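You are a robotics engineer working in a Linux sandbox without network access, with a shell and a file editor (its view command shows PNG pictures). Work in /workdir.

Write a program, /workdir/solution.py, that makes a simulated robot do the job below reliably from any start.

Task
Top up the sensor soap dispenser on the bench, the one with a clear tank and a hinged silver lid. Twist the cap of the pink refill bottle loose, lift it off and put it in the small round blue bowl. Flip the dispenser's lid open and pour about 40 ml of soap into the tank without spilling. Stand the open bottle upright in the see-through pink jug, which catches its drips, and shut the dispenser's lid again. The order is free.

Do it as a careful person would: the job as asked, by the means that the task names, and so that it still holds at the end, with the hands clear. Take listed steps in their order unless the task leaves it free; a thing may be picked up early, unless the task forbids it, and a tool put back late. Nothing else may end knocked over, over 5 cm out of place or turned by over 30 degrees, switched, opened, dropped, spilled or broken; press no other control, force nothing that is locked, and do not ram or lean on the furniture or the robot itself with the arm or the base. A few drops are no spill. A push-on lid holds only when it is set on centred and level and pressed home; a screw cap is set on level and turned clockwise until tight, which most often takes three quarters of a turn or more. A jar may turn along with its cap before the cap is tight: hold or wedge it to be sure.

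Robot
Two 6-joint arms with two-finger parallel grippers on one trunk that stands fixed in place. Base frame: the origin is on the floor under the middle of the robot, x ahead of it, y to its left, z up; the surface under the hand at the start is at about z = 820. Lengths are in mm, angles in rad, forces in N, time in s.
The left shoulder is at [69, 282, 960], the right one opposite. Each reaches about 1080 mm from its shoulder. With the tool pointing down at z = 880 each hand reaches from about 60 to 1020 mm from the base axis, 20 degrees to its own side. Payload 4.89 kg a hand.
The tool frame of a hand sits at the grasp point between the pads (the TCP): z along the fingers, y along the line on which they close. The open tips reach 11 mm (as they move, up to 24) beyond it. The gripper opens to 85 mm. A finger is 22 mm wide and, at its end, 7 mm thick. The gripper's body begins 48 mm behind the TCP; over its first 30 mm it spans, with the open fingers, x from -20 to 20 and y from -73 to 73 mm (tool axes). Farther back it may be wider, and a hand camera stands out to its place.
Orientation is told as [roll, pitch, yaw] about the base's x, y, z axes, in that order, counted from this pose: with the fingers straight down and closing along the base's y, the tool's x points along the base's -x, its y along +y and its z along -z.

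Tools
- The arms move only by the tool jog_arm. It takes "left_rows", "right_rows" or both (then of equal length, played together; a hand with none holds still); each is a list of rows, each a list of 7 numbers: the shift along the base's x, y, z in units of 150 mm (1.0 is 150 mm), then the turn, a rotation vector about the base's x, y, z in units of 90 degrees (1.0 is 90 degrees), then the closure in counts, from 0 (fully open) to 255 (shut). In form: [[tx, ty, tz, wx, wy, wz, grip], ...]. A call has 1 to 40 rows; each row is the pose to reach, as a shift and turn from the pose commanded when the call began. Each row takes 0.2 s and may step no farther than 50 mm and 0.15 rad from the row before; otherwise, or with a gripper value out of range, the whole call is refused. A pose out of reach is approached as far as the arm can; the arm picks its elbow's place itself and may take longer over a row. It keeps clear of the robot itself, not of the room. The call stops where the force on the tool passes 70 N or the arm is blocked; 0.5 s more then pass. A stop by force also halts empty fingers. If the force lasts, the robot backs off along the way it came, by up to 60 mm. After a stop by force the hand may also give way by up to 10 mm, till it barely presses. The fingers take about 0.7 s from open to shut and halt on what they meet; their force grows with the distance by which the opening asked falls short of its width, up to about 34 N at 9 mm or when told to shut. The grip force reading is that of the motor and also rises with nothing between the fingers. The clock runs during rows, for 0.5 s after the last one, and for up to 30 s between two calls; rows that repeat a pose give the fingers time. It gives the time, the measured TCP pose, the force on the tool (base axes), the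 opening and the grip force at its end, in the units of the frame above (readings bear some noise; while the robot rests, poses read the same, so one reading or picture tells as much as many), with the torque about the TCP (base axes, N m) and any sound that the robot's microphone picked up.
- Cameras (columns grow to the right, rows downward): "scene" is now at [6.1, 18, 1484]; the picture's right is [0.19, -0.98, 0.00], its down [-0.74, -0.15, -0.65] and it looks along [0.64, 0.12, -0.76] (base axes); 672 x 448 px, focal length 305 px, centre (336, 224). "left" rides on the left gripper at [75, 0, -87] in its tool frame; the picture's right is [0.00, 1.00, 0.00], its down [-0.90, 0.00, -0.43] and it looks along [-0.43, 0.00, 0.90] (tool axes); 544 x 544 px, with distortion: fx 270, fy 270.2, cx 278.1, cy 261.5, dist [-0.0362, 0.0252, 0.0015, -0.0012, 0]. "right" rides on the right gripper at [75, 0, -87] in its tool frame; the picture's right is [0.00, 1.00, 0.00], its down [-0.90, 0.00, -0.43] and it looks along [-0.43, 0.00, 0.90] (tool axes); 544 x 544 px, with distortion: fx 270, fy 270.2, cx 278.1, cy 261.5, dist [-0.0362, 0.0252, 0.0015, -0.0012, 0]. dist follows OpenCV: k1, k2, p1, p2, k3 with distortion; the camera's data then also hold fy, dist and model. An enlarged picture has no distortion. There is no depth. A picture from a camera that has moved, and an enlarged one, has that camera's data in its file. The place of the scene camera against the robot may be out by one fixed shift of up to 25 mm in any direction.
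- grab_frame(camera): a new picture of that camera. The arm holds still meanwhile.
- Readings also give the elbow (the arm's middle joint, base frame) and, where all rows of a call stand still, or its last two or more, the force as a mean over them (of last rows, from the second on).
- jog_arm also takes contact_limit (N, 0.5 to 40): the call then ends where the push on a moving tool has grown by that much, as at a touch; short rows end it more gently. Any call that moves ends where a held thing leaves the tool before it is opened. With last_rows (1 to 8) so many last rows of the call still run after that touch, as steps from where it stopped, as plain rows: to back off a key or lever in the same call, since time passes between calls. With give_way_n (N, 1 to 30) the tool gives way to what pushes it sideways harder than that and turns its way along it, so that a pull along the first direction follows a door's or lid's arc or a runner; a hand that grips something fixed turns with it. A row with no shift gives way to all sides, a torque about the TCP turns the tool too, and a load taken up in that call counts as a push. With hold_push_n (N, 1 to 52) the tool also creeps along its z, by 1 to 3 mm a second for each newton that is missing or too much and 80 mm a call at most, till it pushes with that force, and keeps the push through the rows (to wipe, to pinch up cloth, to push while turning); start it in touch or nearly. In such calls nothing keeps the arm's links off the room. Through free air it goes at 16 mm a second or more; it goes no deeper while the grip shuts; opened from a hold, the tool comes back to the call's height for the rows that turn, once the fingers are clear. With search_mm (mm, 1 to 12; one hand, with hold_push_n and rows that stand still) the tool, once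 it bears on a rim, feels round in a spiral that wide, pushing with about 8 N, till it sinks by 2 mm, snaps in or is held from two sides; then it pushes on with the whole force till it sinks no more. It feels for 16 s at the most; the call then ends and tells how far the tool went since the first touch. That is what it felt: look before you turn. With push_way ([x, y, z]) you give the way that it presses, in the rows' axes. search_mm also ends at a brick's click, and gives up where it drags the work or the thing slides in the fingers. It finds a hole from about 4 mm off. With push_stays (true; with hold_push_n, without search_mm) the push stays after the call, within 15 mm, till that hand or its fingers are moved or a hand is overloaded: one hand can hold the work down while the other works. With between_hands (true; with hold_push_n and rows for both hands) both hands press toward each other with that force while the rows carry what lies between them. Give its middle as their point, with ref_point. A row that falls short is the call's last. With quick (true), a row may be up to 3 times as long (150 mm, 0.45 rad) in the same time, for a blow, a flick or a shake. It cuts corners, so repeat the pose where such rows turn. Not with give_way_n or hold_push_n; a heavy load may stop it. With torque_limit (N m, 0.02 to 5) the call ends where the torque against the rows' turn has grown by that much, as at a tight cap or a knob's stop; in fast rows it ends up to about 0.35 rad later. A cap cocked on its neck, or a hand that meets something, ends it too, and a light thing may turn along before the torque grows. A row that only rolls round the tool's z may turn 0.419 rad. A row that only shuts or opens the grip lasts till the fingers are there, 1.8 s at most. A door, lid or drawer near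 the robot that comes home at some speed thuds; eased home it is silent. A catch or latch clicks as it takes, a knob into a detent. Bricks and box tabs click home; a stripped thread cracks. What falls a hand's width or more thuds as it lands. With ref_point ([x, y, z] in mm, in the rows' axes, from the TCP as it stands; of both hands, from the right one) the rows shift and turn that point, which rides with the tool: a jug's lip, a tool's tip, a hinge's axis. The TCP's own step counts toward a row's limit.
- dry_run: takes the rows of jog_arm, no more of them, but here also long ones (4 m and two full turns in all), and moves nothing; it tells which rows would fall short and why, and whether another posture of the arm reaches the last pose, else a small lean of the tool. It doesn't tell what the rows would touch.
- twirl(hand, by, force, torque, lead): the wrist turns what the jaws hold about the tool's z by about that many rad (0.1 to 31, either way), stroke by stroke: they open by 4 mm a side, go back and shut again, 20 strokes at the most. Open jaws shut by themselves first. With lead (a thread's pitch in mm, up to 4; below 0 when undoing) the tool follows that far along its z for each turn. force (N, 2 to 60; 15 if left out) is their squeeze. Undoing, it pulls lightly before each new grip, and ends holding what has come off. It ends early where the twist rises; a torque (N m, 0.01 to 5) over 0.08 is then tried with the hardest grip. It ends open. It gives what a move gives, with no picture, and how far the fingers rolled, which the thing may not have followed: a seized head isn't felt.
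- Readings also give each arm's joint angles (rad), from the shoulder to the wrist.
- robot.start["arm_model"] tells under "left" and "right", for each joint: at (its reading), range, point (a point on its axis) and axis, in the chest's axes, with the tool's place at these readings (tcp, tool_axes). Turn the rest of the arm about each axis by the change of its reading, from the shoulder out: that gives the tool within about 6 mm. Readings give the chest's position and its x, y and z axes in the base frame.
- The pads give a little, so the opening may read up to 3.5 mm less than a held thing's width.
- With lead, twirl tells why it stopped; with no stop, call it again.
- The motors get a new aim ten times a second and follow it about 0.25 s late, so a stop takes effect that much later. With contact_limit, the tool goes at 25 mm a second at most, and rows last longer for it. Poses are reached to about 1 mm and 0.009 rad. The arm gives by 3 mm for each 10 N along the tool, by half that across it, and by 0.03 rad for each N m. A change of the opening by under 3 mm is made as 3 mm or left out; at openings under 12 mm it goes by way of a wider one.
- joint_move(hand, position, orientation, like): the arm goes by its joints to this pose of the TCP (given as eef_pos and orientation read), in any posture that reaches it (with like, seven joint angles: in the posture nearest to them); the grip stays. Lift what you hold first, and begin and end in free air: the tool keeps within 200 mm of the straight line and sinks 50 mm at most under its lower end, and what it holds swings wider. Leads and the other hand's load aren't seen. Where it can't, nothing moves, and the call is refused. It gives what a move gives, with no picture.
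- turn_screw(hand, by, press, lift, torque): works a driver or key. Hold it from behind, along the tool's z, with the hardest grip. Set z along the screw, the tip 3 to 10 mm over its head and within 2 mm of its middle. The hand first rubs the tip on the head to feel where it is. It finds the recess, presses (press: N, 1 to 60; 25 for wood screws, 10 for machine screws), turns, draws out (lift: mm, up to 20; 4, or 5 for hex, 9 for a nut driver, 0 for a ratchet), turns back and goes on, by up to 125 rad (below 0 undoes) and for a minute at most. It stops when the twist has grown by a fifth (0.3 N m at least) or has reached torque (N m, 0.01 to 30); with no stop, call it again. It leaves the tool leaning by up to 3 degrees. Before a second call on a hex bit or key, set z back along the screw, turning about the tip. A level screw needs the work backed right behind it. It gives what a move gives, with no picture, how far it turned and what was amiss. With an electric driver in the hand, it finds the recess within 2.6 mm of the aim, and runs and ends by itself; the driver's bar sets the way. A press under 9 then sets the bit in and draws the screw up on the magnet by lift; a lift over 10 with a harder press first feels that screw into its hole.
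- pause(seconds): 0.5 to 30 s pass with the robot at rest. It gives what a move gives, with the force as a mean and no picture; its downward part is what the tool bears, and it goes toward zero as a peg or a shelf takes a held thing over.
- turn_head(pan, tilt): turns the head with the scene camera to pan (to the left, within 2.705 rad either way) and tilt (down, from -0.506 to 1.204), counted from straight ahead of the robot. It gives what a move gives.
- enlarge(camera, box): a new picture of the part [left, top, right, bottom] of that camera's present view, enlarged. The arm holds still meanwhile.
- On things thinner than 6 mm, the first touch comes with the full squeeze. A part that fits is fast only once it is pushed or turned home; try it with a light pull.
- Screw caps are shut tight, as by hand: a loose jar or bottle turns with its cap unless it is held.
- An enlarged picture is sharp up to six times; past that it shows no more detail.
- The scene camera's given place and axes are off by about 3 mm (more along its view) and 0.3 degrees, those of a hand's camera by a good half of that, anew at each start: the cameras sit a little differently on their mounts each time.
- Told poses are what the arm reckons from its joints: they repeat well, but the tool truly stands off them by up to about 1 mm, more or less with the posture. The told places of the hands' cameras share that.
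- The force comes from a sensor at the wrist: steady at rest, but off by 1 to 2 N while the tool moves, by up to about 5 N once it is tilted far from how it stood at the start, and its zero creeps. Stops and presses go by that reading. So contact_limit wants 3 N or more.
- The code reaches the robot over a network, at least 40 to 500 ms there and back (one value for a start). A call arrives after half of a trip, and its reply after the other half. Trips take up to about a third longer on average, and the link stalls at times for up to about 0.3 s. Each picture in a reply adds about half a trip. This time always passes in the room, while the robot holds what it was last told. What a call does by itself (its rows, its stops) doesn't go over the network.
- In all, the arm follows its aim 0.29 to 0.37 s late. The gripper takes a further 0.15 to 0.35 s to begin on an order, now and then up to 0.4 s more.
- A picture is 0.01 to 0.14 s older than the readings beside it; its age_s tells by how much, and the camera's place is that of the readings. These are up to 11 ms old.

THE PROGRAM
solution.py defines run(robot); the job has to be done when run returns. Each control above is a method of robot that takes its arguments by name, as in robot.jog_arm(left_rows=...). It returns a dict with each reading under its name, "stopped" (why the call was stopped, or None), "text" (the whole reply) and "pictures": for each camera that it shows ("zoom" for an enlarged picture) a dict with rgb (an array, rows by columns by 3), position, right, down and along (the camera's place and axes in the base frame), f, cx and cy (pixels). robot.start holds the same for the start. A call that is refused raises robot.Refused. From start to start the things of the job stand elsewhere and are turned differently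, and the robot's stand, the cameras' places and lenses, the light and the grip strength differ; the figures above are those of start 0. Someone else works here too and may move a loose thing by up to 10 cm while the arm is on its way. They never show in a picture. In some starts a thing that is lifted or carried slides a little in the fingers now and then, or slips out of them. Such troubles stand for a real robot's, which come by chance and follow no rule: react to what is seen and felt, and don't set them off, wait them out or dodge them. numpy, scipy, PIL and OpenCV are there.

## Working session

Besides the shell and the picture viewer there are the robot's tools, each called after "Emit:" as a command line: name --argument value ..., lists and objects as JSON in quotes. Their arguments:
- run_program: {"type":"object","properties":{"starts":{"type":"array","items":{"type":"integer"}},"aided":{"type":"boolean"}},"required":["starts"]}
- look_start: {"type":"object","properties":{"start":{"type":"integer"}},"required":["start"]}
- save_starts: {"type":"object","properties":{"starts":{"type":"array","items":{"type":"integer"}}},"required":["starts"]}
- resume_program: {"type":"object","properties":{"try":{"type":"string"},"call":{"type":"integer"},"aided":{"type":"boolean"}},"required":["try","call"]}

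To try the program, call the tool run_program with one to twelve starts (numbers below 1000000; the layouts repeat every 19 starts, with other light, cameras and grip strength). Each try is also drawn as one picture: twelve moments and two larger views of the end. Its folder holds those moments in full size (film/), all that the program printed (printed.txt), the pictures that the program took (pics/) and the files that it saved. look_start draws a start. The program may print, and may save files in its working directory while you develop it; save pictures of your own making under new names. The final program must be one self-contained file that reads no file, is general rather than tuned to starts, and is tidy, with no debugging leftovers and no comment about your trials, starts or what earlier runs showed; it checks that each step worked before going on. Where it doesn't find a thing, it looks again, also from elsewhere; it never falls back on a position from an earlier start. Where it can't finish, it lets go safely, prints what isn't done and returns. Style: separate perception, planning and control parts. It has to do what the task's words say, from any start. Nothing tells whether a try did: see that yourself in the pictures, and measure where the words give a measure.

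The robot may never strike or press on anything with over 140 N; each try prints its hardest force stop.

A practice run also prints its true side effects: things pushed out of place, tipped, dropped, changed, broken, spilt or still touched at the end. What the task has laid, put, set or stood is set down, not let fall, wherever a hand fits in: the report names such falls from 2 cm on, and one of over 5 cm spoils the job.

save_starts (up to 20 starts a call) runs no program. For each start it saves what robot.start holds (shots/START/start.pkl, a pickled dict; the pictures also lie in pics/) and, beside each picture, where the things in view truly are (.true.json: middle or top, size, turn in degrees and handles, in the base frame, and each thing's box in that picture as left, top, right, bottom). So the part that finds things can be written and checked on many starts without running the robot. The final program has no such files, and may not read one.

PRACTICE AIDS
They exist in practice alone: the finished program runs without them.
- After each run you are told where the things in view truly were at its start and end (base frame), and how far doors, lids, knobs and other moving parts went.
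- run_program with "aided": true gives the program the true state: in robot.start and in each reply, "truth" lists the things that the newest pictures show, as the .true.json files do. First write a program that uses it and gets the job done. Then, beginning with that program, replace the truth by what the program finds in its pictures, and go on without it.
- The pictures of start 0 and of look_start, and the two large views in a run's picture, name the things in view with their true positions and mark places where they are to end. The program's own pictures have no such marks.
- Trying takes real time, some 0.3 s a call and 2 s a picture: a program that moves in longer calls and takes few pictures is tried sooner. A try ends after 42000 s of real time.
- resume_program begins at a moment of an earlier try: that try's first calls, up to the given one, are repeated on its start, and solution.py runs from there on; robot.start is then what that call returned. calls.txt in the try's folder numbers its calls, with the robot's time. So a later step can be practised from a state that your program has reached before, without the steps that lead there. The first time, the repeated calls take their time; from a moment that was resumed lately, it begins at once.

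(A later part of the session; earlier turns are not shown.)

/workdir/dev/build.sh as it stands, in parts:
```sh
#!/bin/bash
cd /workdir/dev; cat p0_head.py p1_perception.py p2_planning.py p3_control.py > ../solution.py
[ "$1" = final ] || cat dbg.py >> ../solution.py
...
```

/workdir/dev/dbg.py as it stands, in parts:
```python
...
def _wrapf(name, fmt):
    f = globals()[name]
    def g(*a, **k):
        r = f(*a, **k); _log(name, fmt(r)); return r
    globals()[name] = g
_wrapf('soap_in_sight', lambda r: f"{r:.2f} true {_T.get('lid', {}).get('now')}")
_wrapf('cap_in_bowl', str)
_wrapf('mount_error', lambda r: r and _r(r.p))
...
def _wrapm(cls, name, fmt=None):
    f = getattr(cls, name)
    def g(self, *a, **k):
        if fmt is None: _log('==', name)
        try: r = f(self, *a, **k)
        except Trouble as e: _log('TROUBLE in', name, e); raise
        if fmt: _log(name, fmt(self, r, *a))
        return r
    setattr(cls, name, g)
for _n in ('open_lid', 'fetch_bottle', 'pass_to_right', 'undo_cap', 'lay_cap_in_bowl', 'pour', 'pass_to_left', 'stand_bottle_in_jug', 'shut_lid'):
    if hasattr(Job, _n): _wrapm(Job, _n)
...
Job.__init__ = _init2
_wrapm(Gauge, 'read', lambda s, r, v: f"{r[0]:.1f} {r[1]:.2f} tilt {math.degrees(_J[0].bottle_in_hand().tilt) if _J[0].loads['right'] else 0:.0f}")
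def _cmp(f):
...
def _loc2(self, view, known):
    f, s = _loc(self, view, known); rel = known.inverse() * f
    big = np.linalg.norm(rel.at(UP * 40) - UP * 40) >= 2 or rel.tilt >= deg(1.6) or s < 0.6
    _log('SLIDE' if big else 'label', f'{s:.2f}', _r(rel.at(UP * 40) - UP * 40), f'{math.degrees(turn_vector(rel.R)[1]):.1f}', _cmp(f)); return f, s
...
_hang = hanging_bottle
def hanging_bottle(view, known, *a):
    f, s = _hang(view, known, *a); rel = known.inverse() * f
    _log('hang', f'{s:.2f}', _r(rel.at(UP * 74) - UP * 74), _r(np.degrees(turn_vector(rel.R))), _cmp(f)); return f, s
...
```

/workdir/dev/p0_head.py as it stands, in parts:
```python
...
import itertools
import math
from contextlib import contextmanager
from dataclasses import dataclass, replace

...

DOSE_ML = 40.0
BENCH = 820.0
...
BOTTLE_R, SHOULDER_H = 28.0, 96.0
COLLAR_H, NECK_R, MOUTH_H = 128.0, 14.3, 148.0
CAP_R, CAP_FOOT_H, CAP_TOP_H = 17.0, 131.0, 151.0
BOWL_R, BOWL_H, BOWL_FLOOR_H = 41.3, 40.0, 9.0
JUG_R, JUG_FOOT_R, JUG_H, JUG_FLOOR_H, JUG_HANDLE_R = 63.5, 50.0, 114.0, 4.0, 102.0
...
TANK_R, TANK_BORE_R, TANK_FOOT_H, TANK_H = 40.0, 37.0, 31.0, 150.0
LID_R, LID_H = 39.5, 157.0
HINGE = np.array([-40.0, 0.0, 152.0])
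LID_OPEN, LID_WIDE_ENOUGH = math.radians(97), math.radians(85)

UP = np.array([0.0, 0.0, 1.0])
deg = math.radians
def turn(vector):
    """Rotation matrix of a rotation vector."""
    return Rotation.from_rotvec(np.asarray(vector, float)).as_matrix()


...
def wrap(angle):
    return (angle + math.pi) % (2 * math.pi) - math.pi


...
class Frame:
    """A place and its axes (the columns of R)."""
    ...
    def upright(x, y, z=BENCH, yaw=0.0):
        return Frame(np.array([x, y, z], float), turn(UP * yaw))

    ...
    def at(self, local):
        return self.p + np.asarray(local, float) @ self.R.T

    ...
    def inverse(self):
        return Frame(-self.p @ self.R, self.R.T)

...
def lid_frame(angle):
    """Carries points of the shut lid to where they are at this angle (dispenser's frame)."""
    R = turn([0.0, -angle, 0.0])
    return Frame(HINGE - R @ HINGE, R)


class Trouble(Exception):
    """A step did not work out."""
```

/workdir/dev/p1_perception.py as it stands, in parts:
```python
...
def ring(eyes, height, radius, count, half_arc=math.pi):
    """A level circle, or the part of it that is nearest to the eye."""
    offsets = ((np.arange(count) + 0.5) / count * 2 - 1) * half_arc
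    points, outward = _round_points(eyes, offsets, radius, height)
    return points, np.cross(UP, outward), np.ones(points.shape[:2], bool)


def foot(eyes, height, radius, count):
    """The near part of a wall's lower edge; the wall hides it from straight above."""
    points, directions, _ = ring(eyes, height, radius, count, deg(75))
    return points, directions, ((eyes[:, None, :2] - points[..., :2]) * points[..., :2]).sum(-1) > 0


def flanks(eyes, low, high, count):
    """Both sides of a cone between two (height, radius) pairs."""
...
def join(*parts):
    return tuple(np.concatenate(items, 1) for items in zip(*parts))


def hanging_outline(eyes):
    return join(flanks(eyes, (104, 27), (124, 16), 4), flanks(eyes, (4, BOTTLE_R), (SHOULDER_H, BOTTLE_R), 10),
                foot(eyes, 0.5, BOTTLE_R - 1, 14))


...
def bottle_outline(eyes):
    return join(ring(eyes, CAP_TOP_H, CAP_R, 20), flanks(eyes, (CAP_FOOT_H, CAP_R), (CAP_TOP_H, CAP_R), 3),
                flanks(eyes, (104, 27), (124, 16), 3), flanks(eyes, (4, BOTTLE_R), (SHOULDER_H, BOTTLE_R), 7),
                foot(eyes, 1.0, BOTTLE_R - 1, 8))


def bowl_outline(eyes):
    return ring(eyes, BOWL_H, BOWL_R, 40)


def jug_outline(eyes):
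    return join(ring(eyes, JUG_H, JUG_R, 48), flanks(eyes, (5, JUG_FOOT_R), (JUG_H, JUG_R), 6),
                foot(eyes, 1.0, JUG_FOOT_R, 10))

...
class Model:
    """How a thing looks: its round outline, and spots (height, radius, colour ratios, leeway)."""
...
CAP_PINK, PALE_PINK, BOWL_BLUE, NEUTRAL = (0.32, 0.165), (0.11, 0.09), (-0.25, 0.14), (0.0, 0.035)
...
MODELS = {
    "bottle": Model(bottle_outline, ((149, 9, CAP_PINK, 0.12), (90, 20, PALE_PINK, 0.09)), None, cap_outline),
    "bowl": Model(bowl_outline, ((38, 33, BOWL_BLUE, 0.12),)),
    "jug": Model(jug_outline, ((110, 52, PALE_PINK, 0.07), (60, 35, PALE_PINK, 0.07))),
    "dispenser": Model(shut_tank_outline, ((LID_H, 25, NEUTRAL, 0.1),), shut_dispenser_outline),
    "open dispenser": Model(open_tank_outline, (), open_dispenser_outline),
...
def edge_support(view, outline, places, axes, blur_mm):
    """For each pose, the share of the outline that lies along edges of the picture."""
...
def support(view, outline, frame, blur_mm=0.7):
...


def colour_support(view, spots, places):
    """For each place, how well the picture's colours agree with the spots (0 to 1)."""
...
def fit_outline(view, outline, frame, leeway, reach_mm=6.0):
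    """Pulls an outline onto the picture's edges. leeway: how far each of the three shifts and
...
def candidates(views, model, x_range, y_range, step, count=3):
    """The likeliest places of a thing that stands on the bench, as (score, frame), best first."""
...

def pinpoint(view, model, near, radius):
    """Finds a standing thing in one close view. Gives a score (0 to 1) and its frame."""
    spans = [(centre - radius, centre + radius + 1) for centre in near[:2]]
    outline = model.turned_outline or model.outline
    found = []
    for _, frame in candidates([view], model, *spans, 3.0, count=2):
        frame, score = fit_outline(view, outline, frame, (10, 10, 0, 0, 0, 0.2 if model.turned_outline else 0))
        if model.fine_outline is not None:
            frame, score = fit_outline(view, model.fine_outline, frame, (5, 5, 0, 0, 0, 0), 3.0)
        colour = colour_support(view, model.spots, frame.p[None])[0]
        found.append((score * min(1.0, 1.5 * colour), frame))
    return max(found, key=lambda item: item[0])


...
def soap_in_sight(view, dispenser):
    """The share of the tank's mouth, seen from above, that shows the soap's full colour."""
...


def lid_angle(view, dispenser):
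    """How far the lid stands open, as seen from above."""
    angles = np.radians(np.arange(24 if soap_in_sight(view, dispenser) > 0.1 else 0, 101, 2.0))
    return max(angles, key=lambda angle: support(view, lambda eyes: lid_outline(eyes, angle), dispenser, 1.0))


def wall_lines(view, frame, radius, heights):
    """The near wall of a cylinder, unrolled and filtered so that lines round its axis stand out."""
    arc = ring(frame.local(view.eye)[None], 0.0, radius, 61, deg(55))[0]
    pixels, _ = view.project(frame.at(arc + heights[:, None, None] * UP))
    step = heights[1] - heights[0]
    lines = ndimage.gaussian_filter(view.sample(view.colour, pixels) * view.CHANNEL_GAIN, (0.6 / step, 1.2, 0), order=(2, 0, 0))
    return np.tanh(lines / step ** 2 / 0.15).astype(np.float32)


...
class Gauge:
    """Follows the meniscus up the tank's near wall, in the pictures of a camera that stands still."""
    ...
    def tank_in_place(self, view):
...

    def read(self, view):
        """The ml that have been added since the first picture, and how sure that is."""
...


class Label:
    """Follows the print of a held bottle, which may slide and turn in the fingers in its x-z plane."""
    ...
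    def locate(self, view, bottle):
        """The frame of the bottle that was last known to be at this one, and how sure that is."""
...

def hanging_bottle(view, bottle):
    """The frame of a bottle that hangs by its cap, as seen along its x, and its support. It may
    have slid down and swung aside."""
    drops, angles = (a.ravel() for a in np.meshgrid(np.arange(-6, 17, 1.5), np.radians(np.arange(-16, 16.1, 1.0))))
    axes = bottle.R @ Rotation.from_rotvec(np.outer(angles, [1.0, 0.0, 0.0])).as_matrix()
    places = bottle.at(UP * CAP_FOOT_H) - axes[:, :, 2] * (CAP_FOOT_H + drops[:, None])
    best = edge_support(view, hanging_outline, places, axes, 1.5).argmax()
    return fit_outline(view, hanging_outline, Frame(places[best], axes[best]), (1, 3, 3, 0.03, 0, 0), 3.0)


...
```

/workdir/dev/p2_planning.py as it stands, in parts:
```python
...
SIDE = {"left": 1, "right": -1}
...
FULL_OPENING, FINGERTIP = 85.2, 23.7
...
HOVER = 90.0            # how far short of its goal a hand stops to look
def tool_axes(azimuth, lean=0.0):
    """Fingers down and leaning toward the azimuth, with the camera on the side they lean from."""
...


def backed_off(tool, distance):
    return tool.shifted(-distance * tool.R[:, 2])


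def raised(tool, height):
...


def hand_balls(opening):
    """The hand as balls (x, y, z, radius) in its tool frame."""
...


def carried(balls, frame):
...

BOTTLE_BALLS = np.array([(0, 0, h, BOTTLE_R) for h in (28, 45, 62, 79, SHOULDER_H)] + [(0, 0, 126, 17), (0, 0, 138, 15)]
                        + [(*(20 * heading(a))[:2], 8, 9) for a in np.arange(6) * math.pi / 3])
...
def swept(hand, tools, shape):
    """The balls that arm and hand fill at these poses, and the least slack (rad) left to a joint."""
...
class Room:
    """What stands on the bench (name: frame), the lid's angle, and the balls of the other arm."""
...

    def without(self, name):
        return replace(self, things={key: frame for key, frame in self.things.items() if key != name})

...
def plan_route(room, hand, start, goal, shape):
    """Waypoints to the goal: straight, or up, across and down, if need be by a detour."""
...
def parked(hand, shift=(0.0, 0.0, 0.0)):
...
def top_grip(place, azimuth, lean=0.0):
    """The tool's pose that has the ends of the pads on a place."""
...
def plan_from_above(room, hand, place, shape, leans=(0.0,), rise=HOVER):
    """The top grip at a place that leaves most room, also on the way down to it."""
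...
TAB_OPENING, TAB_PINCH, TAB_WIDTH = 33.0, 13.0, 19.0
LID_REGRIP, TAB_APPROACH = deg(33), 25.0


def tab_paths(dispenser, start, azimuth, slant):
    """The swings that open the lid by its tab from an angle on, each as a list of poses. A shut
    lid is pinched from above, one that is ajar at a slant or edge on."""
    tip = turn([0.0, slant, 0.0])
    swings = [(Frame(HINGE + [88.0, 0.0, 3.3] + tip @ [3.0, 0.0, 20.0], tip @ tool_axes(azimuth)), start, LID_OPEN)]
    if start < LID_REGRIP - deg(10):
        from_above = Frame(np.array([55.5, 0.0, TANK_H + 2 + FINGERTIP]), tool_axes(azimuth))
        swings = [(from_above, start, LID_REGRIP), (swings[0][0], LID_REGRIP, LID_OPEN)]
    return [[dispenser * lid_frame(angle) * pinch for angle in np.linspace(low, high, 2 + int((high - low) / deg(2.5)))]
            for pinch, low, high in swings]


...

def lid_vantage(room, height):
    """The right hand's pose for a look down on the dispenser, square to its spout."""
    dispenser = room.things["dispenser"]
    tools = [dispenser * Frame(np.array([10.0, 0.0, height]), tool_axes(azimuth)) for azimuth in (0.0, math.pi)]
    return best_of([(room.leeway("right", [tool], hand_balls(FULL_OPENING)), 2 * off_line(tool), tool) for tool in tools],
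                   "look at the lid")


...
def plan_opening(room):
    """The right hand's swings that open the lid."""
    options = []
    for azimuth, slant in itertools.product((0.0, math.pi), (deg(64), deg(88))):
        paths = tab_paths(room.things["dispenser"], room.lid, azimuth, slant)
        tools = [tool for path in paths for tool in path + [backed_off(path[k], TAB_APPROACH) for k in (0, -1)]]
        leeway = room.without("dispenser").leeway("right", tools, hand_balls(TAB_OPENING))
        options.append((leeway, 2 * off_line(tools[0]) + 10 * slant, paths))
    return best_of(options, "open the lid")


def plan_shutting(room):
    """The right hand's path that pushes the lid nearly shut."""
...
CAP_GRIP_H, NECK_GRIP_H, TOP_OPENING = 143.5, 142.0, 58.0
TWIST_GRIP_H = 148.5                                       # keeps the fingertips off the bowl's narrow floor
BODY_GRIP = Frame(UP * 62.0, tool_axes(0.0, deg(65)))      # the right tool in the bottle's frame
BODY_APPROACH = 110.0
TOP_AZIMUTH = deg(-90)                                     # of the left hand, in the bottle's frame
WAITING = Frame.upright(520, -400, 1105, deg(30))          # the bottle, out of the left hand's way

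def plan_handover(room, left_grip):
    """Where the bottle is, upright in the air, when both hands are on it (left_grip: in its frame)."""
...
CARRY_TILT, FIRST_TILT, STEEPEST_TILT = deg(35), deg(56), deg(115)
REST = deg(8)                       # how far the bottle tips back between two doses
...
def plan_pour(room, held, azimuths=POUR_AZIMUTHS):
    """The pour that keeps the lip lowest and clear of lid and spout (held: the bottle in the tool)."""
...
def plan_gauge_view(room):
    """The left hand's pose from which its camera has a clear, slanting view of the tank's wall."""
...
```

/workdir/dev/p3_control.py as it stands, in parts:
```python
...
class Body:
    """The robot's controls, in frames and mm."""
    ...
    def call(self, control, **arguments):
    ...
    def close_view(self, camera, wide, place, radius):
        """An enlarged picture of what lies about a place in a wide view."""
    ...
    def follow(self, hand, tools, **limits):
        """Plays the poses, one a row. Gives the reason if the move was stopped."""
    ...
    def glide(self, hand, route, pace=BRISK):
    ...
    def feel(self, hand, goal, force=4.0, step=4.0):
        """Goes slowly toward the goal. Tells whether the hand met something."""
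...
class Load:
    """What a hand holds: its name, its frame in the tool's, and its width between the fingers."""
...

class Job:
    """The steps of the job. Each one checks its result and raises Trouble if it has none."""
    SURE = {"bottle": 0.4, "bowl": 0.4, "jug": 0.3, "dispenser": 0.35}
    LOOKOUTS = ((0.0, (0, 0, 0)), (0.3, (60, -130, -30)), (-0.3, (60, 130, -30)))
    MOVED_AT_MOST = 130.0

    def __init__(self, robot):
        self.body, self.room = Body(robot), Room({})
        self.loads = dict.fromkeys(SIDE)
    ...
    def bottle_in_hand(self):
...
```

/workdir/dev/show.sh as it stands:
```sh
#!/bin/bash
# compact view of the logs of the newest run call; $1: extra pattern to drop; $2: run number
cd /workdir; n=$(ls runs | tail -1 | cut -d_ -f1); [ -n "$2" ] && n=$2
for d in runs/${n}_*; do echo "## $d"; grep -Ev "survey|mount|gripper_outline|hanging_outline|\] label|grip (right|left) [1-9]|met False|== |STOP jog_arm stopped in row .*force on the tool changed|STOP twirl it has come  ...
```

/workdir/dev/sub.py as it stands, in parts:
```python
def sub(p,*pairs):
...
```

View /workdir/v/a.png

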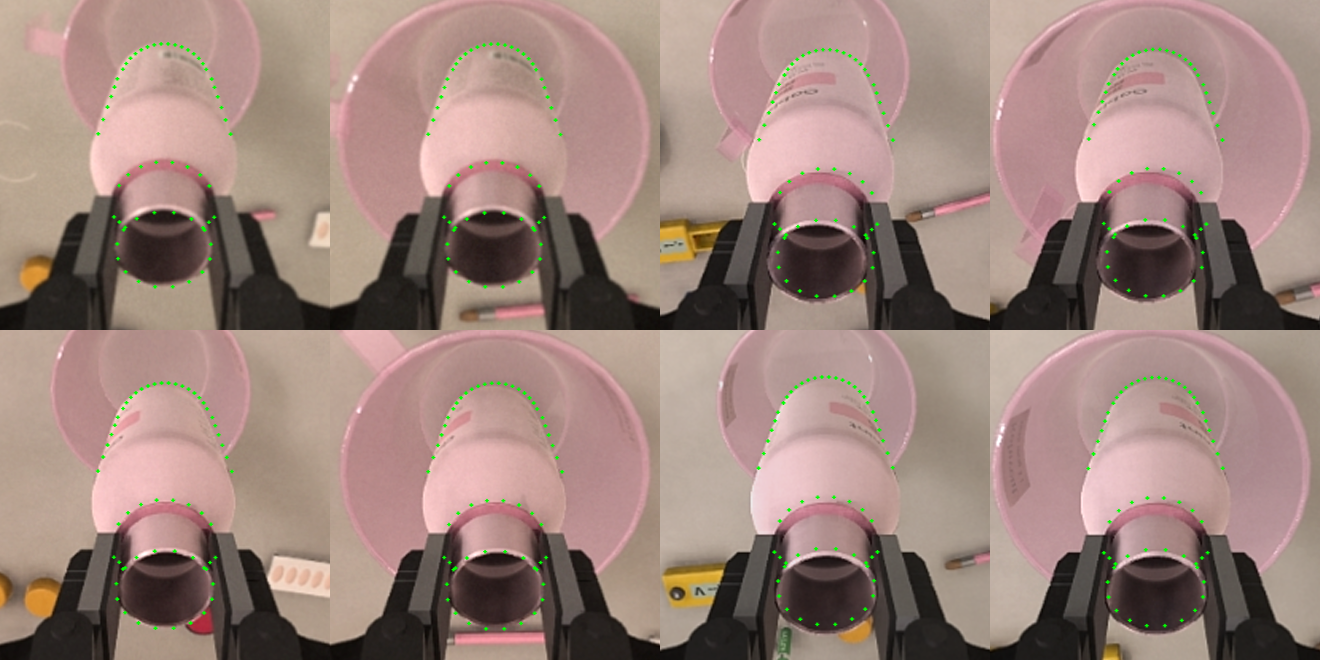

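```bash
cd /workdir/dev && python3 - <<'E'
from sub import sub
s=open('p1_perception.py').read()
a=s.index("def lid_angle("); b=s.index("def wall_lines(")
s=s[:a]+s[b:]
a=s.index("def hanging_bottle(")
s=s[:a]+'''def hanging_bottle(view, outline, bottle):
    """The frame of a bottle that hangs by its top, and its support. It may have slid down and
    swung about its x."""
    drops, angles = (a.ravel() for a in np.meshgrid(np.arange(-4.5, 16, 1.5), np.radians(np.arange(-14, 14.1, 0.5))))
    axes = bottle.R @ Rotation.from_rotvec(np.outer(angles, [1.0, 0.0, 0.0])).as_matrix()
    places = bottle.at(UP * CAP_FOOT_H) - axes[:, :, 2] * (CAP_FOOT_H + drops[:, None])
    best = edge_support(view, outline, places, axes, 1.2).argmax()
    return fit_outline(view, outline, Frame(places[best], axes[best]), (1, 2, 2, 0.03, 0.01, 0), 2.5)


def has_slid(known, seen):
    """Whether a bottle is seen farther from its known frame than the pictures' errors allow."""
    slide = known.inverse() * seen
    return np.linalg.norm(slide.at(UP * 60) - UP * 60) > 3.5 or slide.tilt > deg(2.8)


def cap_on_bottle(view, bottle):
    return colour_support(view, ((CAP_TOP_H, 7, CAP_PINK, 0.14),), bottle.p[None])[0] > 0.5


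def cap_in_bowl(view, bowl):
    x, y = np.meshgrid(*[np.arange(-20, 21, 4.0)] * 2)
    places = bowl.at(np.stack([x.ravel(), y.ravel(), 0 * x.ravel()], 1))
    return colour_support(view, ((BOWL_FLOOR_H + 18, 6, CAP_PINK, 0.14),), places).max() > 0.6
'''
open('p1_perception.py','w').write(s)
sub('p1_perception.py',
('''def hanging_outline(eyes):
    return join(flanks(eyes, (104, 27), (124, 16), 4), flanks(eyes, (4, BOTTLE_R), (SHOULDER_H, BOTTLE_R), 10),
                foot(eyes, 0.5, BOTTLE_R - 1, 14))
''','''def body_outline(eyes):
    return join(flanks(eyes, (104, 27), (124, 16), 3), flanks(eyes, (4, BOTTLE_R), (SHOULDER_H, BOTTLE_R), 7),
                foot(eyes, 0.5, BOTTLE_R - 1, 14))
'''),
('''    return join(ring(eyes, CAP_TOP_H, CAP_R, 20), flanks(eyes, (CAP_FOOT_H, CAP_R), (CAP_TOP_H, CAP_R), 3),
                flanks(eyes, (104, 27), (124, 16), 3), flanks(eyes, (4, BOTTLE_R), (SHOULDER_H, BOTTLE_R), 7),
                foot(eyes, 1.0, BOTTLE_R - 1, 8))
''','''    return join(ring(eyes, CAP_TOP_H, CAP_R, 20), flanks(eyes, (CAP_FOOT_H, CAP_R), (CAP_TOP_H, CAP_R), 3),
                body_outline(eyes))


def open_bottle_outline(eyes):
    return join(ring(eyes, MOUTH_H, NECK_R - 1, 16), ring(eyes, COLLAR_H - 3, 16.5, 8, deg(70)), body_outline(eyes))


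def loose_cap_outline(eyes):
    """A circle that is near to the cap's silhouette whichever way up it lies."""
    return ring(eyes, 13.0, CAP_R + 1.5, 24)
'''),
('''    "bowl": Model(''','''    "open bottle": Model(open_bottle_outline, ((104, 22, PALE_PINK, 0.09),), None, mouth_outline),
    "cap": Model(loose_cap_outline, ((15, 7, CAP_PINK, 0.12),)),
    "bowl": Model('''),
('''def pinpoint(view, model, near, radius):
    """Finds a standing thing in one close view. Gives a score (0 to 1) and its frame."""
    spans = [(centre - radius, centre + radius + 1) for centre in near[:2]]
    outline = model.turned_outline or model.outline
    found = []
    for _, frame in candidates([view], model, *spans, 3.0, count=2):
''','''def pinpoint(view, model, expected, radius):
    """Finds a standing thing in one close view. Gives a score (0 to 1) and its frame."""
    spans = [(centre - radius, centre + radius + 1) for centre in expected.p[:2]]
    outline = model.turned_outline or model.outline
    found = []
    for frame in [expected] + [frame for _, frame in candidates([view], model, *spans, 3.0)]:
'''))
sub('p0_head.py',("LID_OPEN, LID_WIDE_ENOUGH = math.radians(97), math.radians(85)","LID_OPEN = math.radians(97)"),("import math\n","import math\nfrom collections import Counter\n"))
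sub('p2_planning.py',
('''    """The swings that open the lid by its tab from an angle on, each as a list of poses. A shut
    lid is pinched from above, one that is ajar at a slant or edge on."""
    tip = turn([0.0, slant, 0.0])
    swings = [(Frame(HINGE + [88.0, 0.0, 3.3] + tip @ [3.0, 0.0, 20.0], tip @ tool_axes(azimuth)), start, LID_OPEN)]
    if start < LID_REGRIP - deg(10):
        from_above = Frame(np.array([55.5, 0.0, TANK_H + 2 + FINGERTIP]), tool_axes(azimuth))
        swings = [(from_above, start, LID_REGRIP), (swings[0][0], LID_REGRIP, LID_OPEN)]
    return [[dispenser * lid_frame(angle) * pinch for angle in np.linspace(low, high, 2 + int((high - low) / deg(2.5)))]
            for pinch, low, high in swings]
''','''    """The two swings that open the lid by its tab, each as a list of poses. The shut lid is
    pinched from above; once ajar, it is pinched anew at a slant."""
    tip = turn([0.0, slant, 0.0])
    from_above = Frame(np.array([55.5, 0.0, TANK_H + 2 + FINGERTIP]), tool_axes(azimuth))
    slanting = Frame(HINGE + [88.0, 0.0, 3.3] + tip @ [3.0, 0.0, 20.0], tip @ tool_axes(azimuth))
    return [[dispenser * lid_frame(angle) * pinch for angle in np.linspace(low, high, 2 + int((high - low) / deg(2.5)))]
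            for pinch, low, high in ((from_above, 0.0, LID_AJAR), (slanting, LID_AJAR, LID_OPEN))]
'''),
("def tab_paths(dispenser, start, azimuth, slant):","def tab_paths(dispenser, azimuth, slant):"),
("room.lid, azimuth, slant)","azimuth, slant)"),
("LID_REGRIP, TAB_APPROACH","LID_AJAR, TAB_APPROACH"))

s=open('p3_control.py').read()
a=s.index("class Job:")
s=s[:a]+'''class Worker:
    """Moves the hands and their loads about the bench, and keeps track of what stands where."""
    SURE = {"bottle": 0.4, "cap": 0.25, "bowl": 0.4, "jug": 0.35, "dispenser": 0.35}
    LOOKOUTS = ((0.0, (0, 0, 0)), (0.3, (60, -130, -30)), (-0.3, (60, 130, -30)))
    MOVED_AT_MOST = 130.0

    def __init__(self, robot):
        self.body, self.room = Body(robot), Room({})
        self.loads = dict.fromkeys(SIDE)
        self.capped = True

    def holds(self, hand, name):
        return self.loads[hand] is not None and self.loads[hand].name == name

    def load_frame(self, hand):
        return self.body.tool(hand) * self.loads[hand].held

    def shape(self, hand):
        balls = hand_balls(self.body.opening(hand))
        return np.vstack([balls, carried(BOTTLE_BALLS, self.loads[hand].held)]) if self.holds(hand, "bottle") else balls

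    def bench(self):
        """The room without what is in the hands."""
        return self.room.without(*(load.name for load in self.loads.values() if load))

    def room_for(self, hand):
        other = "left" if hand == "right" else "right"
        return replace(self.bench(), other_arm=swept(other, [self.body.tool(other)], self.shape(other))[0])

    def note(self, name, frame):
        self.room = replace(self.room, things={**self.room.things, name: frame})

    # --- moving

    def travel(self, hand, goal):
        self.carry(hand, plan_route(self.room_for(hand), hand, self.body.tool(hand), goal, self.shape(hand)))

    def carry(self, hand, route):
        try:
            self.body.glide(hand, route, Body.GENTLE if self.loads[hand] else Body.BRISK)
        finally:
            self.check_load(hand)

    def withdraw(self, hand, distance):
        self.carry(hand, [backed_off(self.body.tool(hand), distance)])

    def check_load(self, hand):
        load = self.loads[hand]
        if load and self.body.opening(hand) < load.width - 8:
            self.let_go(hand, max(TOP_OPENING, load.width + 20))
            raise Trouble(f"the {load.name} slipped out of the {hand} hand")

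    def let_go(self, hand, opening):
        """Opens the hand; what it held is from now on expected on the bench below."""
        self.note(self.loads[hand].name, Frame.upright(*self.load_frame(hand).p[:2]))
        self.loads[hand] = None
        self.body.grip(hand, opening)

    def lower(self, hand, floor, too_early):
        """Feels the load's way down to where it should touch. Backs off if it touches elsewhere."""
        above = self.body.tool(hand)
        met = self.body.feel(hand, raised(floor, -14), 3.0, 3.0)
        self.check_load(hand)
        if not met or self.body.tool(hand).p[2] > floor.p[2] + too_early:
            self.carry(hand, [above])
            raise Trouble(f"the {self.loads[hand].name} did not come down where it should")

    @contextmanager
    def reaching(self, hand, distance):
        """If what is done in here fails, the hand opens as it was and backs off."""
        opening = self.body.asked[hand]
        try:
            yield
        except Trouble:
            self.body.grip(hand, opening)
            self.withdraw(hand, distance)
            raise

    def take(self, hand, tool, load, slack=3.5):
        """The open hand goes to the pose and shuts on a thing. Gives the load as it is gripped."""
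        self.body.glide(hand, [backed_off(tool, APPROACH[hand])])
        with self.reaching(hand, APPROACH[hand] + 40):
            if self.body.feel(hand, tool, 4.5):
                raise Trouble(f"the {hand} hand met something on its way to the {load.name}")
            width = self.body.grip(hand, 0.0)
            if abs(width - load.width) > slack:
                raise Trouble(f"the {hand} hand has no grip on the {load.name}")
        return replace(load, width=width)

    # --- looking

    def model(self, name):
        is_open = {"dispenser": self.room.lid > LID_AJAR, "bottle": not self.capped}.get(name)
        return MODELS[f"open {name}" if is_open else name]

    def survey(self, names, lookout=0, ruled_out=()):
        """Looks over the whole bench with the head and the free hands."""
        pan, shift = self.LOOKOUTS[lookout % len(self.LOOKOUTS)]
        free = [hand for hand in SIDE if not self.loads[hand]]
        for hand in free:
            self.travel(hand, parked(hand, shift))
        self.body.call("turn_head", pan=pan, tilt=0.9)
        views = [self.body.view(camera) for camera in ["scene"] + free]
        for name in names:
            found = candidates(views, self.model(name), (280, 800), (-700, 700), 5.0, 3 + len(ruled_out))
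            self.note(name, next(frame for _, frame in found
                                 if all(np.linalg.norm(frame.p - place) > 17 for place in ruled_out)))

    def find(self, name, hand, vantage):
        """Looks at a thing from vantage(its frame), and again from there if it stands elsewhere.
        Gives its frame and the last view."""
        misses, ruled_out = 0, []
        for _ in range(7):
            expected = self.room.things[name]
            self.travel(hand, vantage(expected))
            view = self.body.view(hand)
            score, frame = pinpoint(view, self.model(name), expected, self.MOVED_AT_MOST)
            if score < self.SURE[name]:
                ruled_out = ruled_out[-1:] + [expected.p]
                self.survey([name], misses, ruled_out)
                misses += 1
                continue
            self.note(name, frame)
            if np.linalg.norm(frame.p - expected.p) < 20 and abs(wrap(frame.yaw - expected.yaw)) < deg(15):
                return frame, view
        raise Trouble(f"the {name} is not to be found")

    def top_grip_at(self, name, height, leans=(0.0,), rise=0.0):
        """A function that gives the left hand's pose at a height over a thing's frame."""
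        return lambda frame: plan_from_above(self.room_for("left").without(name), "left", frame.at(UP * height),
                                             self.shape("left"), leans, rise)


class Job(Worker):
    """The steps of the job. Each one checks its result and raises Trouble if it has none."""
    TRIES = 4

    def __init__(self, robot):
        super().__init__(robot)
        self.label, self.poured = None, 0.0
        self.tank_open = self.cap_laid = self.bottle_stood = False
        self.failures = Counter()

    # --- the lid

    def look_at_lid(self):
        """Gives whether the soap shows in the tank's mouth."""
        self.body.asked["right"] = FULL_OPENING
        dispenser, view = self.find("dispenser", "right", lambda _: lid_vantage(self.room_for("right")))
        return soap_in_sight(view, dispenser) > 0.1

    def open_lid(self):
        self.look_at_lid()
        self.body.asked["right"] = TAB_OPENING
        for path, angle in zip(plan_opening(self.room_for("right")), (LID_AJAR, LID_OPEN)):
            self.body.glide("right", [backed_off(path[0], TAB_APPROACH)])
            with self.reaching("right", TAB_APPROACH):
                if self.body.feel("right", path[0]):
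                    raise Trouble("the fingers met something short of the lid's tab")
                if abs(self.body.grip("right", TAB_PINCH) - TAB_WIDTH) > 3:
                    raise Trouble("the fingers missed the lid's tab")
                self.room = replace(self.room, lid=angle)
                if self.body.follow("right", path) or self.body.opening("right") < TAB_WIDTH - 3:
                    raise Trouble("the lid did not follow the fingers")
            self.body.grip("right", TAB_OPENING)
            self.withdraw("right", TAB_APPROACH)
        if not self.look_at_lid():
            raise Trouble("the lid is not open")
        self.tank_open = True
        self.travel("right", parked("right"))

    def shut_lid(self):
        self.look_at_lid()
        path = plan_shutting(self.room_for("right"))
        self.body.asked["right"] = 0.0
        self.body.glide("right", [raised(path[0], 70), path[0]])
        self.tank_open = False
        met = self.body.follow("right", path) or self.body.feel("right", raised(path[-1], -22), 8.0, 0.8)
        height = self.body.tool("right").p[2] - FINGERTIP - BENCH
        self.withdraw("right", 40)
        if not met or abs(height - LID_H) > 4:
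            raise Trouble("the lid did not go down")
        self.room = replace(self.room, lid=0.0)
        if self.look_at_lid():
            self.room = replace(self.room, lid=LID_OPEN)
            raise Trouble("the lid is not shut")
        self.travel("right", parked("right"))

    # --- the bottle from hand to hand

    def bottle_top(self):
        """The outline of the bottle's top, the height to carry it by, and its width there."""
        return (cap_outline, CAP_GRIP_H, 2 * CAP_R) if self.capped else (mouth_outline, NECK_GRIP_H, 2 * NECK_R)

    def in_jug(self, bottle):
        return np.linalg.norm(bottle.p[:2] - self.room.things["jug"].p[:2]) < JUG_R

    def fetch_bottle(self):
        _, height, width = self.bottle_top()
        self.body.asked["left"] = TOP_OPENING
        self.body.grip("left", TOP_OPENING)
        grip = self.top_grip_at("bottle", height, np.radians([0, 15, 30, 40]), HOVER)
        bottle, _ = self.find("bottle", "left", lambda frame: raised(grip(frame), HOVER))
        tool = grip(bottle)
        self.loads["left"] = self.take("left", tool, Load("bottle", tool.inverse() * bottle, width))
        self.carry("left", [raised(tool, JUG_H + 25 if self.in_jug(bottle) else 45)])

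    def pass_to_right(self):
        left_grip = self.loads["left"].held.inverse()
        azimuth = math.atan2(left_grip.R[1, 1], left_grip.R[0, 1]) - deg(90)
        left_grip = Frame.upright(0, 0, 0, TOP_AZIMUTH - azimuth) * left_grip
        bottle = plan_handover(self.bench(), left_grip)
        self.travel("left", bottle * left_grip)
        self.body.asked["right"] = FULL_OPENING
        self.travel("right", backed_off(bottle * BODY_GRIP, BODY_APPROACH))
        seen, score = hanging_bottle(self.body.view("right"), body_outline, bottle)
        self.check_load("left")
        if score < 0.4:
            raise Trouble("the bottle does not hang where it should")
        tool = (seen if has_slid(bottle, seen) else bottle) * BODY_GRIP
        self.loads = {"right": self.take("right", tool, Load("bottle", BODY_GRIP.inverse(), 2 * BOTTLE_R)), "left": None}
        self.body.grip("left", TOP_OPENING)
        self.label = Label(self.body.view("right"), self.load_frame("right"))
        self.withdraw("left", 60)

    def follow_slide(self):
        """Notes where the bottle now sits in the right hand. Tells whether it has slid."""
        view = self.body.view("right")
        self.check_load("right")
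        known = self.load_frame("right")
        seen, score = self.label.locate(view, known)
        if score < 0.45:
            self.label = Label(view, known)
        elif has_slid(known, seen):
            self.loads["right"] = replace(self.loads["right"], held=self.body.tool("right").inverse() * seen)
            return True
        return False

    def look_at_top(self):
        """The left hand hovers over the bottle that the right one holds. Gives the bottle's frame."""
        if self.follow_slide():
            bottle = self.load_frame("right")
            self.carry("right", [Frame.upright(*bottle.p, bottle.yaw) * self.loads["right"].held.inverse()])
        self.body.asked["left"] = TOP_OPENING
        self.travel("left", self.load_frame("right") * top_grip(UP * (CAP_GRIP_H + 75), TOP_AZIMUTH))
        view = self.body.view("left")
        self.check_load("right")
        self.capped = self.capped and cap_on_bottle(view, self.load_frame("right"))
        bottle, score = fit_outline(view, self.bottle_top()[0], self.load_frame("right"), (8, 8, 0, 0, 0, 0), 9.0)
        if score < 0.5:
            raise Trouble("the bottle's top is not where it should be")
        return bottle

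    def pass_to_left(self):
        self.travel("left", parked("left"))
        bottle = plan_handover(self.bench(), top_grip(UP * NECK_GRIP_H, TOP_AZIMUTH))
        self.travel("right", bottle * self.loads["right"].held.inverse())
        bottle = self.look_at_top()
        _, height, width = self.bottle_top()
        grip = top_grip(UP * height, TOP_AZIMUTH)
        self.loads = {"left": self.take("left", bottle * grip, Load("bottle", grip.inverse(), width)), "right": None}
        self.body.grip("right", FULL_OPENING)
        self.withdraw("right", BODY_APPROACH)
        self.travel("right", parked("right"))
        self.check_load("left")

    def stand_bottle_in_jug(self):
        vantage = self.top_grip_at("jug", JUG_H + NECK_GRIP_H + 35)
        jug, view = self.find("jug", "left", vantage)
        seen, score = hanging_bottle(view, open_bottle_outline, self.load_frame("left"))
        if score > 0.45 and has_slid(self.load_frame("left"), seen):
            self.loads["left"] = replace(self.loads["left"], held=self.body.tool("left").inverse() * seen)
        standing = Frame.upright(*jug.p[:2], BENCH + JUG_FLOOR_H, self.load_frame("left").yaw)
        floor = standing * self.loads["left"].held.inverse()
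        self.carry("left", [raised(floor, JUG_H + 20)])
        self.lower("left", floor, 22)
        self.let_go("left", TOP_OPENING)
        self.body.glide("left", [raised(self.body.tool("left"), 110)])

    def check_bottle_in_jug(self):
        """Looks down on the open bottle. Takes it up again unless it stands upright in the jug."""
        self.body.asked["left"] = TOP_OPENING
        bottle, view = self.find("bottle", "left", self.top_grip_at("bottle", NECK_GRIP_H + 110))
        score, jug = pinpoint(view, MODELS["jug"], self.room.things["jug"], self.MOVED_AT_MOST)
        if score > self.SURE["jug"]:
            self.note("jug", jug)
        if np.linalg.norm(bottle.p - self.room.things["jug"].p) > JUG_FOOT_R - BOTTLE_R:
            return self.fetch_bottle()
        self.bottle_stood = True
        return self.travel("left", parked("left"))

    # --- the cap

    def undo_cap(self):
        bottle = self.look_at_top()
        if not self.capped:
            return
        grip = top_grip(UP * TWIST_GRIP_H, TOP_AZIMUTH)
        with self.reaching("left", 30):
            cap = self.take("left", bottle * grip, Load("cap", grip.inverse() * Frame.upright(0, 0, CAP_FOOT_H), 2 * CAP_R))
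            reply = self.body.call("twirl", hand="left", by=-12, force=30, torque=2, lead=-3)
            if "come off" not in (reply["stopped"] or ""):
                raise Trouble("the cap does not come off")
        self.loads["left"] = cap
        self.withdraw("left", 70)
        self.capped = False

    def make_way(self):
        """The right hand takes the bottle out of the left one's way."""
        waiting = WAITING * self.loads["right"].held.inverse()
        try:
            route = plan_route(self.room_for("right"), "right", self.body.tool("right"), waiting, self.shape("right"))
        except Trouble:
            self.travel("left", parked("left"))
            return self.travel("right", waiting)
        return self.carry("right", route)

    def lay_cap_in_bowl(self):
        if self.loads["right"]:
            self.make_way()
        vantage = self.top_grip_at("bowl", 170)
        bowl, _ = self.find("bowl", "left", vantage)
        floor = raised(vantage(bowl), BOWL_FLOOR_H + TWIST_GRIP_H - CAP_FOOT_H - 170)
        self.carry("left", [raised(floor, 50)])
        self.lower("left", floor, 15)
        self.let_go("left", self.loads["left"].width + 5.3)
        self.body.glide("left", [raised(floor, 45), raised(floor, 150)])

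    def check_cap_in_bowl(self):
        """Looks into the bowl. Takes the cap up from the bench unless it lies in there."""
        if self.loads["right"]:
            self.make_way()
        bowl, view = self.find("bowl", "left", self.top_grip_at("bowl", 170))
        self.cap_laid = cap_in_bowl(view, bowl)
        if self.cap_laid:
            return
        self.body.grip("left", TOP_OPENING)
        grip = self.top_grip_at("cap", TWIST_GRIP_H - CAP_FOOT_H, rise=HOVER)
        cap, _ = self.find("cap", "left", lambda frame: raised(grip(frame), 130))
        self.loads["left"] = self.take("left", grip(cap), Load("cap", grip(cap).inverse() * cap, 28.0), 10.0)
        self.withdraw("left", 70)

    # --- pouring

    def pour(self):
        def vantage(_):
            pour = plan_pour(self.bench(), self.loads["right"].held)
            tools = [pour.tool(tilt) for tilt in pour.tilts]
            tools += [raised(tools[0], HOVER), self.body.tool("right")]
            return plan_gauge_view(replace(self.bench(), other_arm=swept("right", tools, self.shape("right"))[0]))

        def tank_view():
            return self.body.close_view("left", wide, dispenser.at(UP * 80), 85)

        self.make_way()
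        self.follow_slide()
        self.body.asked["left"] = FULL_OPENING
        dispenser, wide = self.find("dispenser", "left", vantage)
        gauge = Gauge(tank_view(), dispenser)
        pour = plan_pour(self.bench(), self.loads["right"].held)
        self.travel("right", raised(pour.tool(CARRY_TILT), HOVER))
        try:
            self.give_doses(pour, gauge, tank_view)
        finally:
            if self.loads["right"]:
                self.stop_pouring(pour)

    def give_doses(self, pour, gauge, tank_view):
        """Tips the bottle for a moment at a time, and reads the gauge while it rests."""
        tilt, earlier, dose, way_down = FIRST_TILT, self.poured, 0.0, [CARRY_TILT]
        while True:
            slid, view = self.follow_slide(), tank_view()
            added, score = gauge.read(view)
            if not gauge.tank_in_place(view) or score < 0.45:
                self.poured += dose
                raise Trouble("the soap's level is out of sight")
            dose, self.poured = earlier + added - self.poured, earlier + added
            if self.poured >= ENOUGH_ML:
                return
            if slid or way_down:
                pour = plan_pour(self.bench(), self.loads["right"].held, [pour.azimuth])
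                self.carry("right", [pour.tool(t) for t in way_down + [tilt - REST]])
                way_down = []
                continue
            if dose < 2:
                tilt += deg(2.5 if added < 2 else 1)
            if tilt > STEEPEST_TILT:
                raise Trouble("no more soap comes out")
            if self.body.follow("right", pour.dose(tilt, 2 if self.poured < DOSE_ML - 15 else 1)):
                self.check_load("right")
                raise Trouble("the bottle was stopped as it tipped")

    def stop_pouring(self, pour):
        """Tips the bottle back with its lip over the tank, and takes it away."""
        pour = plan_pour(self.bench(), self.loads["right"].held, [pour.azimuth])
        tilt = self.load_frame("right").tilt
        if tilt > (CARRY_TILT + FIRST_TILT - REST) / 2:
            self.body.follow("right", [pour.tool(t) for t in np.linspace(tilt, CARRY_TILT, 20)[1:]])
        self.carry("right", [raised(pour.tool(CARRY_TILT), HOVER)])
        self.make_way()

    # --- the whole job

    def set_down(self):
        """Sets what can't be brought to its place down on the bench, where the bottle stood."""
        hand = "left" if self.loads["left"] else "right"
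        spot = self.room.things["bottle"].p - [55.0 * self.holds(hand, "cap"), 0.0, 0.0]
        floor = Frame.upright(*spot, self.load_frame(hand).yaw) * self.loads[hand].held.inverse()
        self.travel(hand, raised(floor, 60))
        self.lower(hand, floor, 60)
        self.let_go(hand, FULL_OPENING)
        self.withdraw(hand, BODY_APPROACH)
        self.travel(hand, parked(hand))

    def next_step(self):
        """The first step that the state of things calls for and that hasn't failed too often."""
        def possible(*steps):
            return all(self.failures[step] < self.TRIES for step in steps)

        left, right = self.loads["left"], self.loads["right"]
        pouring = self.poured < ENOUGH_ML and possible(self.open_lid, self.fetch_bottle, self.pass_to_right, self.undo_cap,
                                                       self.pour, self.shut_lid)
        calls = ((self.holds("left", "cap"), self.lay_cap_in_bowl),
                 (self.holds("left", "cap"), self.set_down),
                 (not (self.capped or self.cap_laid or left) and possible(self.lay_cap_in_bowl), self.check_cap_in_bowl),
                 (pouring and not self.tank_open, self.shut_lid if self.room.lid else self.open_lid),
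                 (pouring and not right, self.pass_to_right if left else self.fetch_bottle),
                 (pouring, self.undo_cap if self.capped else self.pour),
                 (right, self.pass_to_left),
                 (left and not self.capped, self.stand_bottle_in_jug),
                 (left or right, self.set_down),
                 (not (self.capped or self.bottle_stood or left or right) and possible(self.stand_bottle_in_jug),
                  self.check_bottle_in_jug),
                 (self.room.lid and not right, self.shut_lid))
        return next((step for called, step in calls if called and possible(step)), None)

    def work(self):
        self.survey(["dispenser", "bottle", "bowl", "jug"])
        for _ in range(60):
            step = self.next_step()
            if step is None:
                return
            try:
                step()
            except Trouble as trouble:
                print(f"{step.__name__}: {trouble}")
                self.failures[step] += 1

    def left_undone(self):
        results = ((self.cap_laid, "the cap is not in the bowl"),
                   (self.poured >= ENOUGH_ML, f"only {self.poured:.0f} ml of soap are poured"),
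                   (self.bottle_stood, "the bottle does not stand in the jug"),
                   (not self.room.lid, "the lid is not shut"))
        return [lack for done, lack in results if not done]


def run(robot):
    job = Job(robot)
    try:
        job.work()
    except Trouble as trouble:
        print(f"survey: {trouble}")
    undone = job.left_undone()
    print("Not done: " + "; ".join(undone) + "." if undone else f"Done: about {job.poured:.0f} ml of soap poured.")
'''
open('p3_control.py','w').write(s)
sub('p0_head.py',("DOSE_ML = 40.0","DOSE_ML, ENOUGH_ML = 40.0, 38.5"))
sub('p2_planning.py',
('''    def without(self, name):
        return replace(self, things={key: frame for key, frame in self.things.items() if key != name})''','''    def without(self, *names):
        return replace(self, things={name: frame for name, frame in self.things.items() if name not in names})'''),
("def lid_vantage(room, height):","def lid_vantage(room):"),("[10.0, 0.0, height]","[10.0, 0.0, 340.0 if room.lid else 290.0]"),
("BODY_APPROACH = 110.0\n","BODY_APPROACH = 110.0\nAPPROACH = {\"left\": 35.0, \"right\": 55.0}                   # the last stretch to a grip, where a hand feels its way\n"))
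sub('dbg.py',
("_J[0].bottle_in_hand()","_J[0].load_frame('right')"),
("def hanging_bottle(view, known, *a):\n    f, s = _hang(view, known, *a)","def hanging_bottle(view, outline, known):\n    f, s = _hang(view, outline, known)"),
("big = np.linalg.norm(rel.at(UP * 40) - UP * 40) >= 2 or rel.tilt >= deg(1.6) or s < 0.6","big = has_slid(known, f) or s < 0.6"),
("'stand_bottle_in_jug', 'shut_lid')","'stand_bottle_in_jug', 'shut_lid', 'check_cap_in_bowl', 'check_bottle_in_jug', 'set_down')"),
("    setattr(cls, name, g)","    g.__name__ = name; setattr(cls, name, g)"),
("_wrapf('cap_in_bowl', str)","_wrapf('cap_in_bowl', str); _wrapf('cap_on_bottle', str)"))
E
sed -i 's/hanging_outline/body_outline|open_bottle_outline/' show.sh; ./build.sh dev
```

```text
1539 ../solution.py
```

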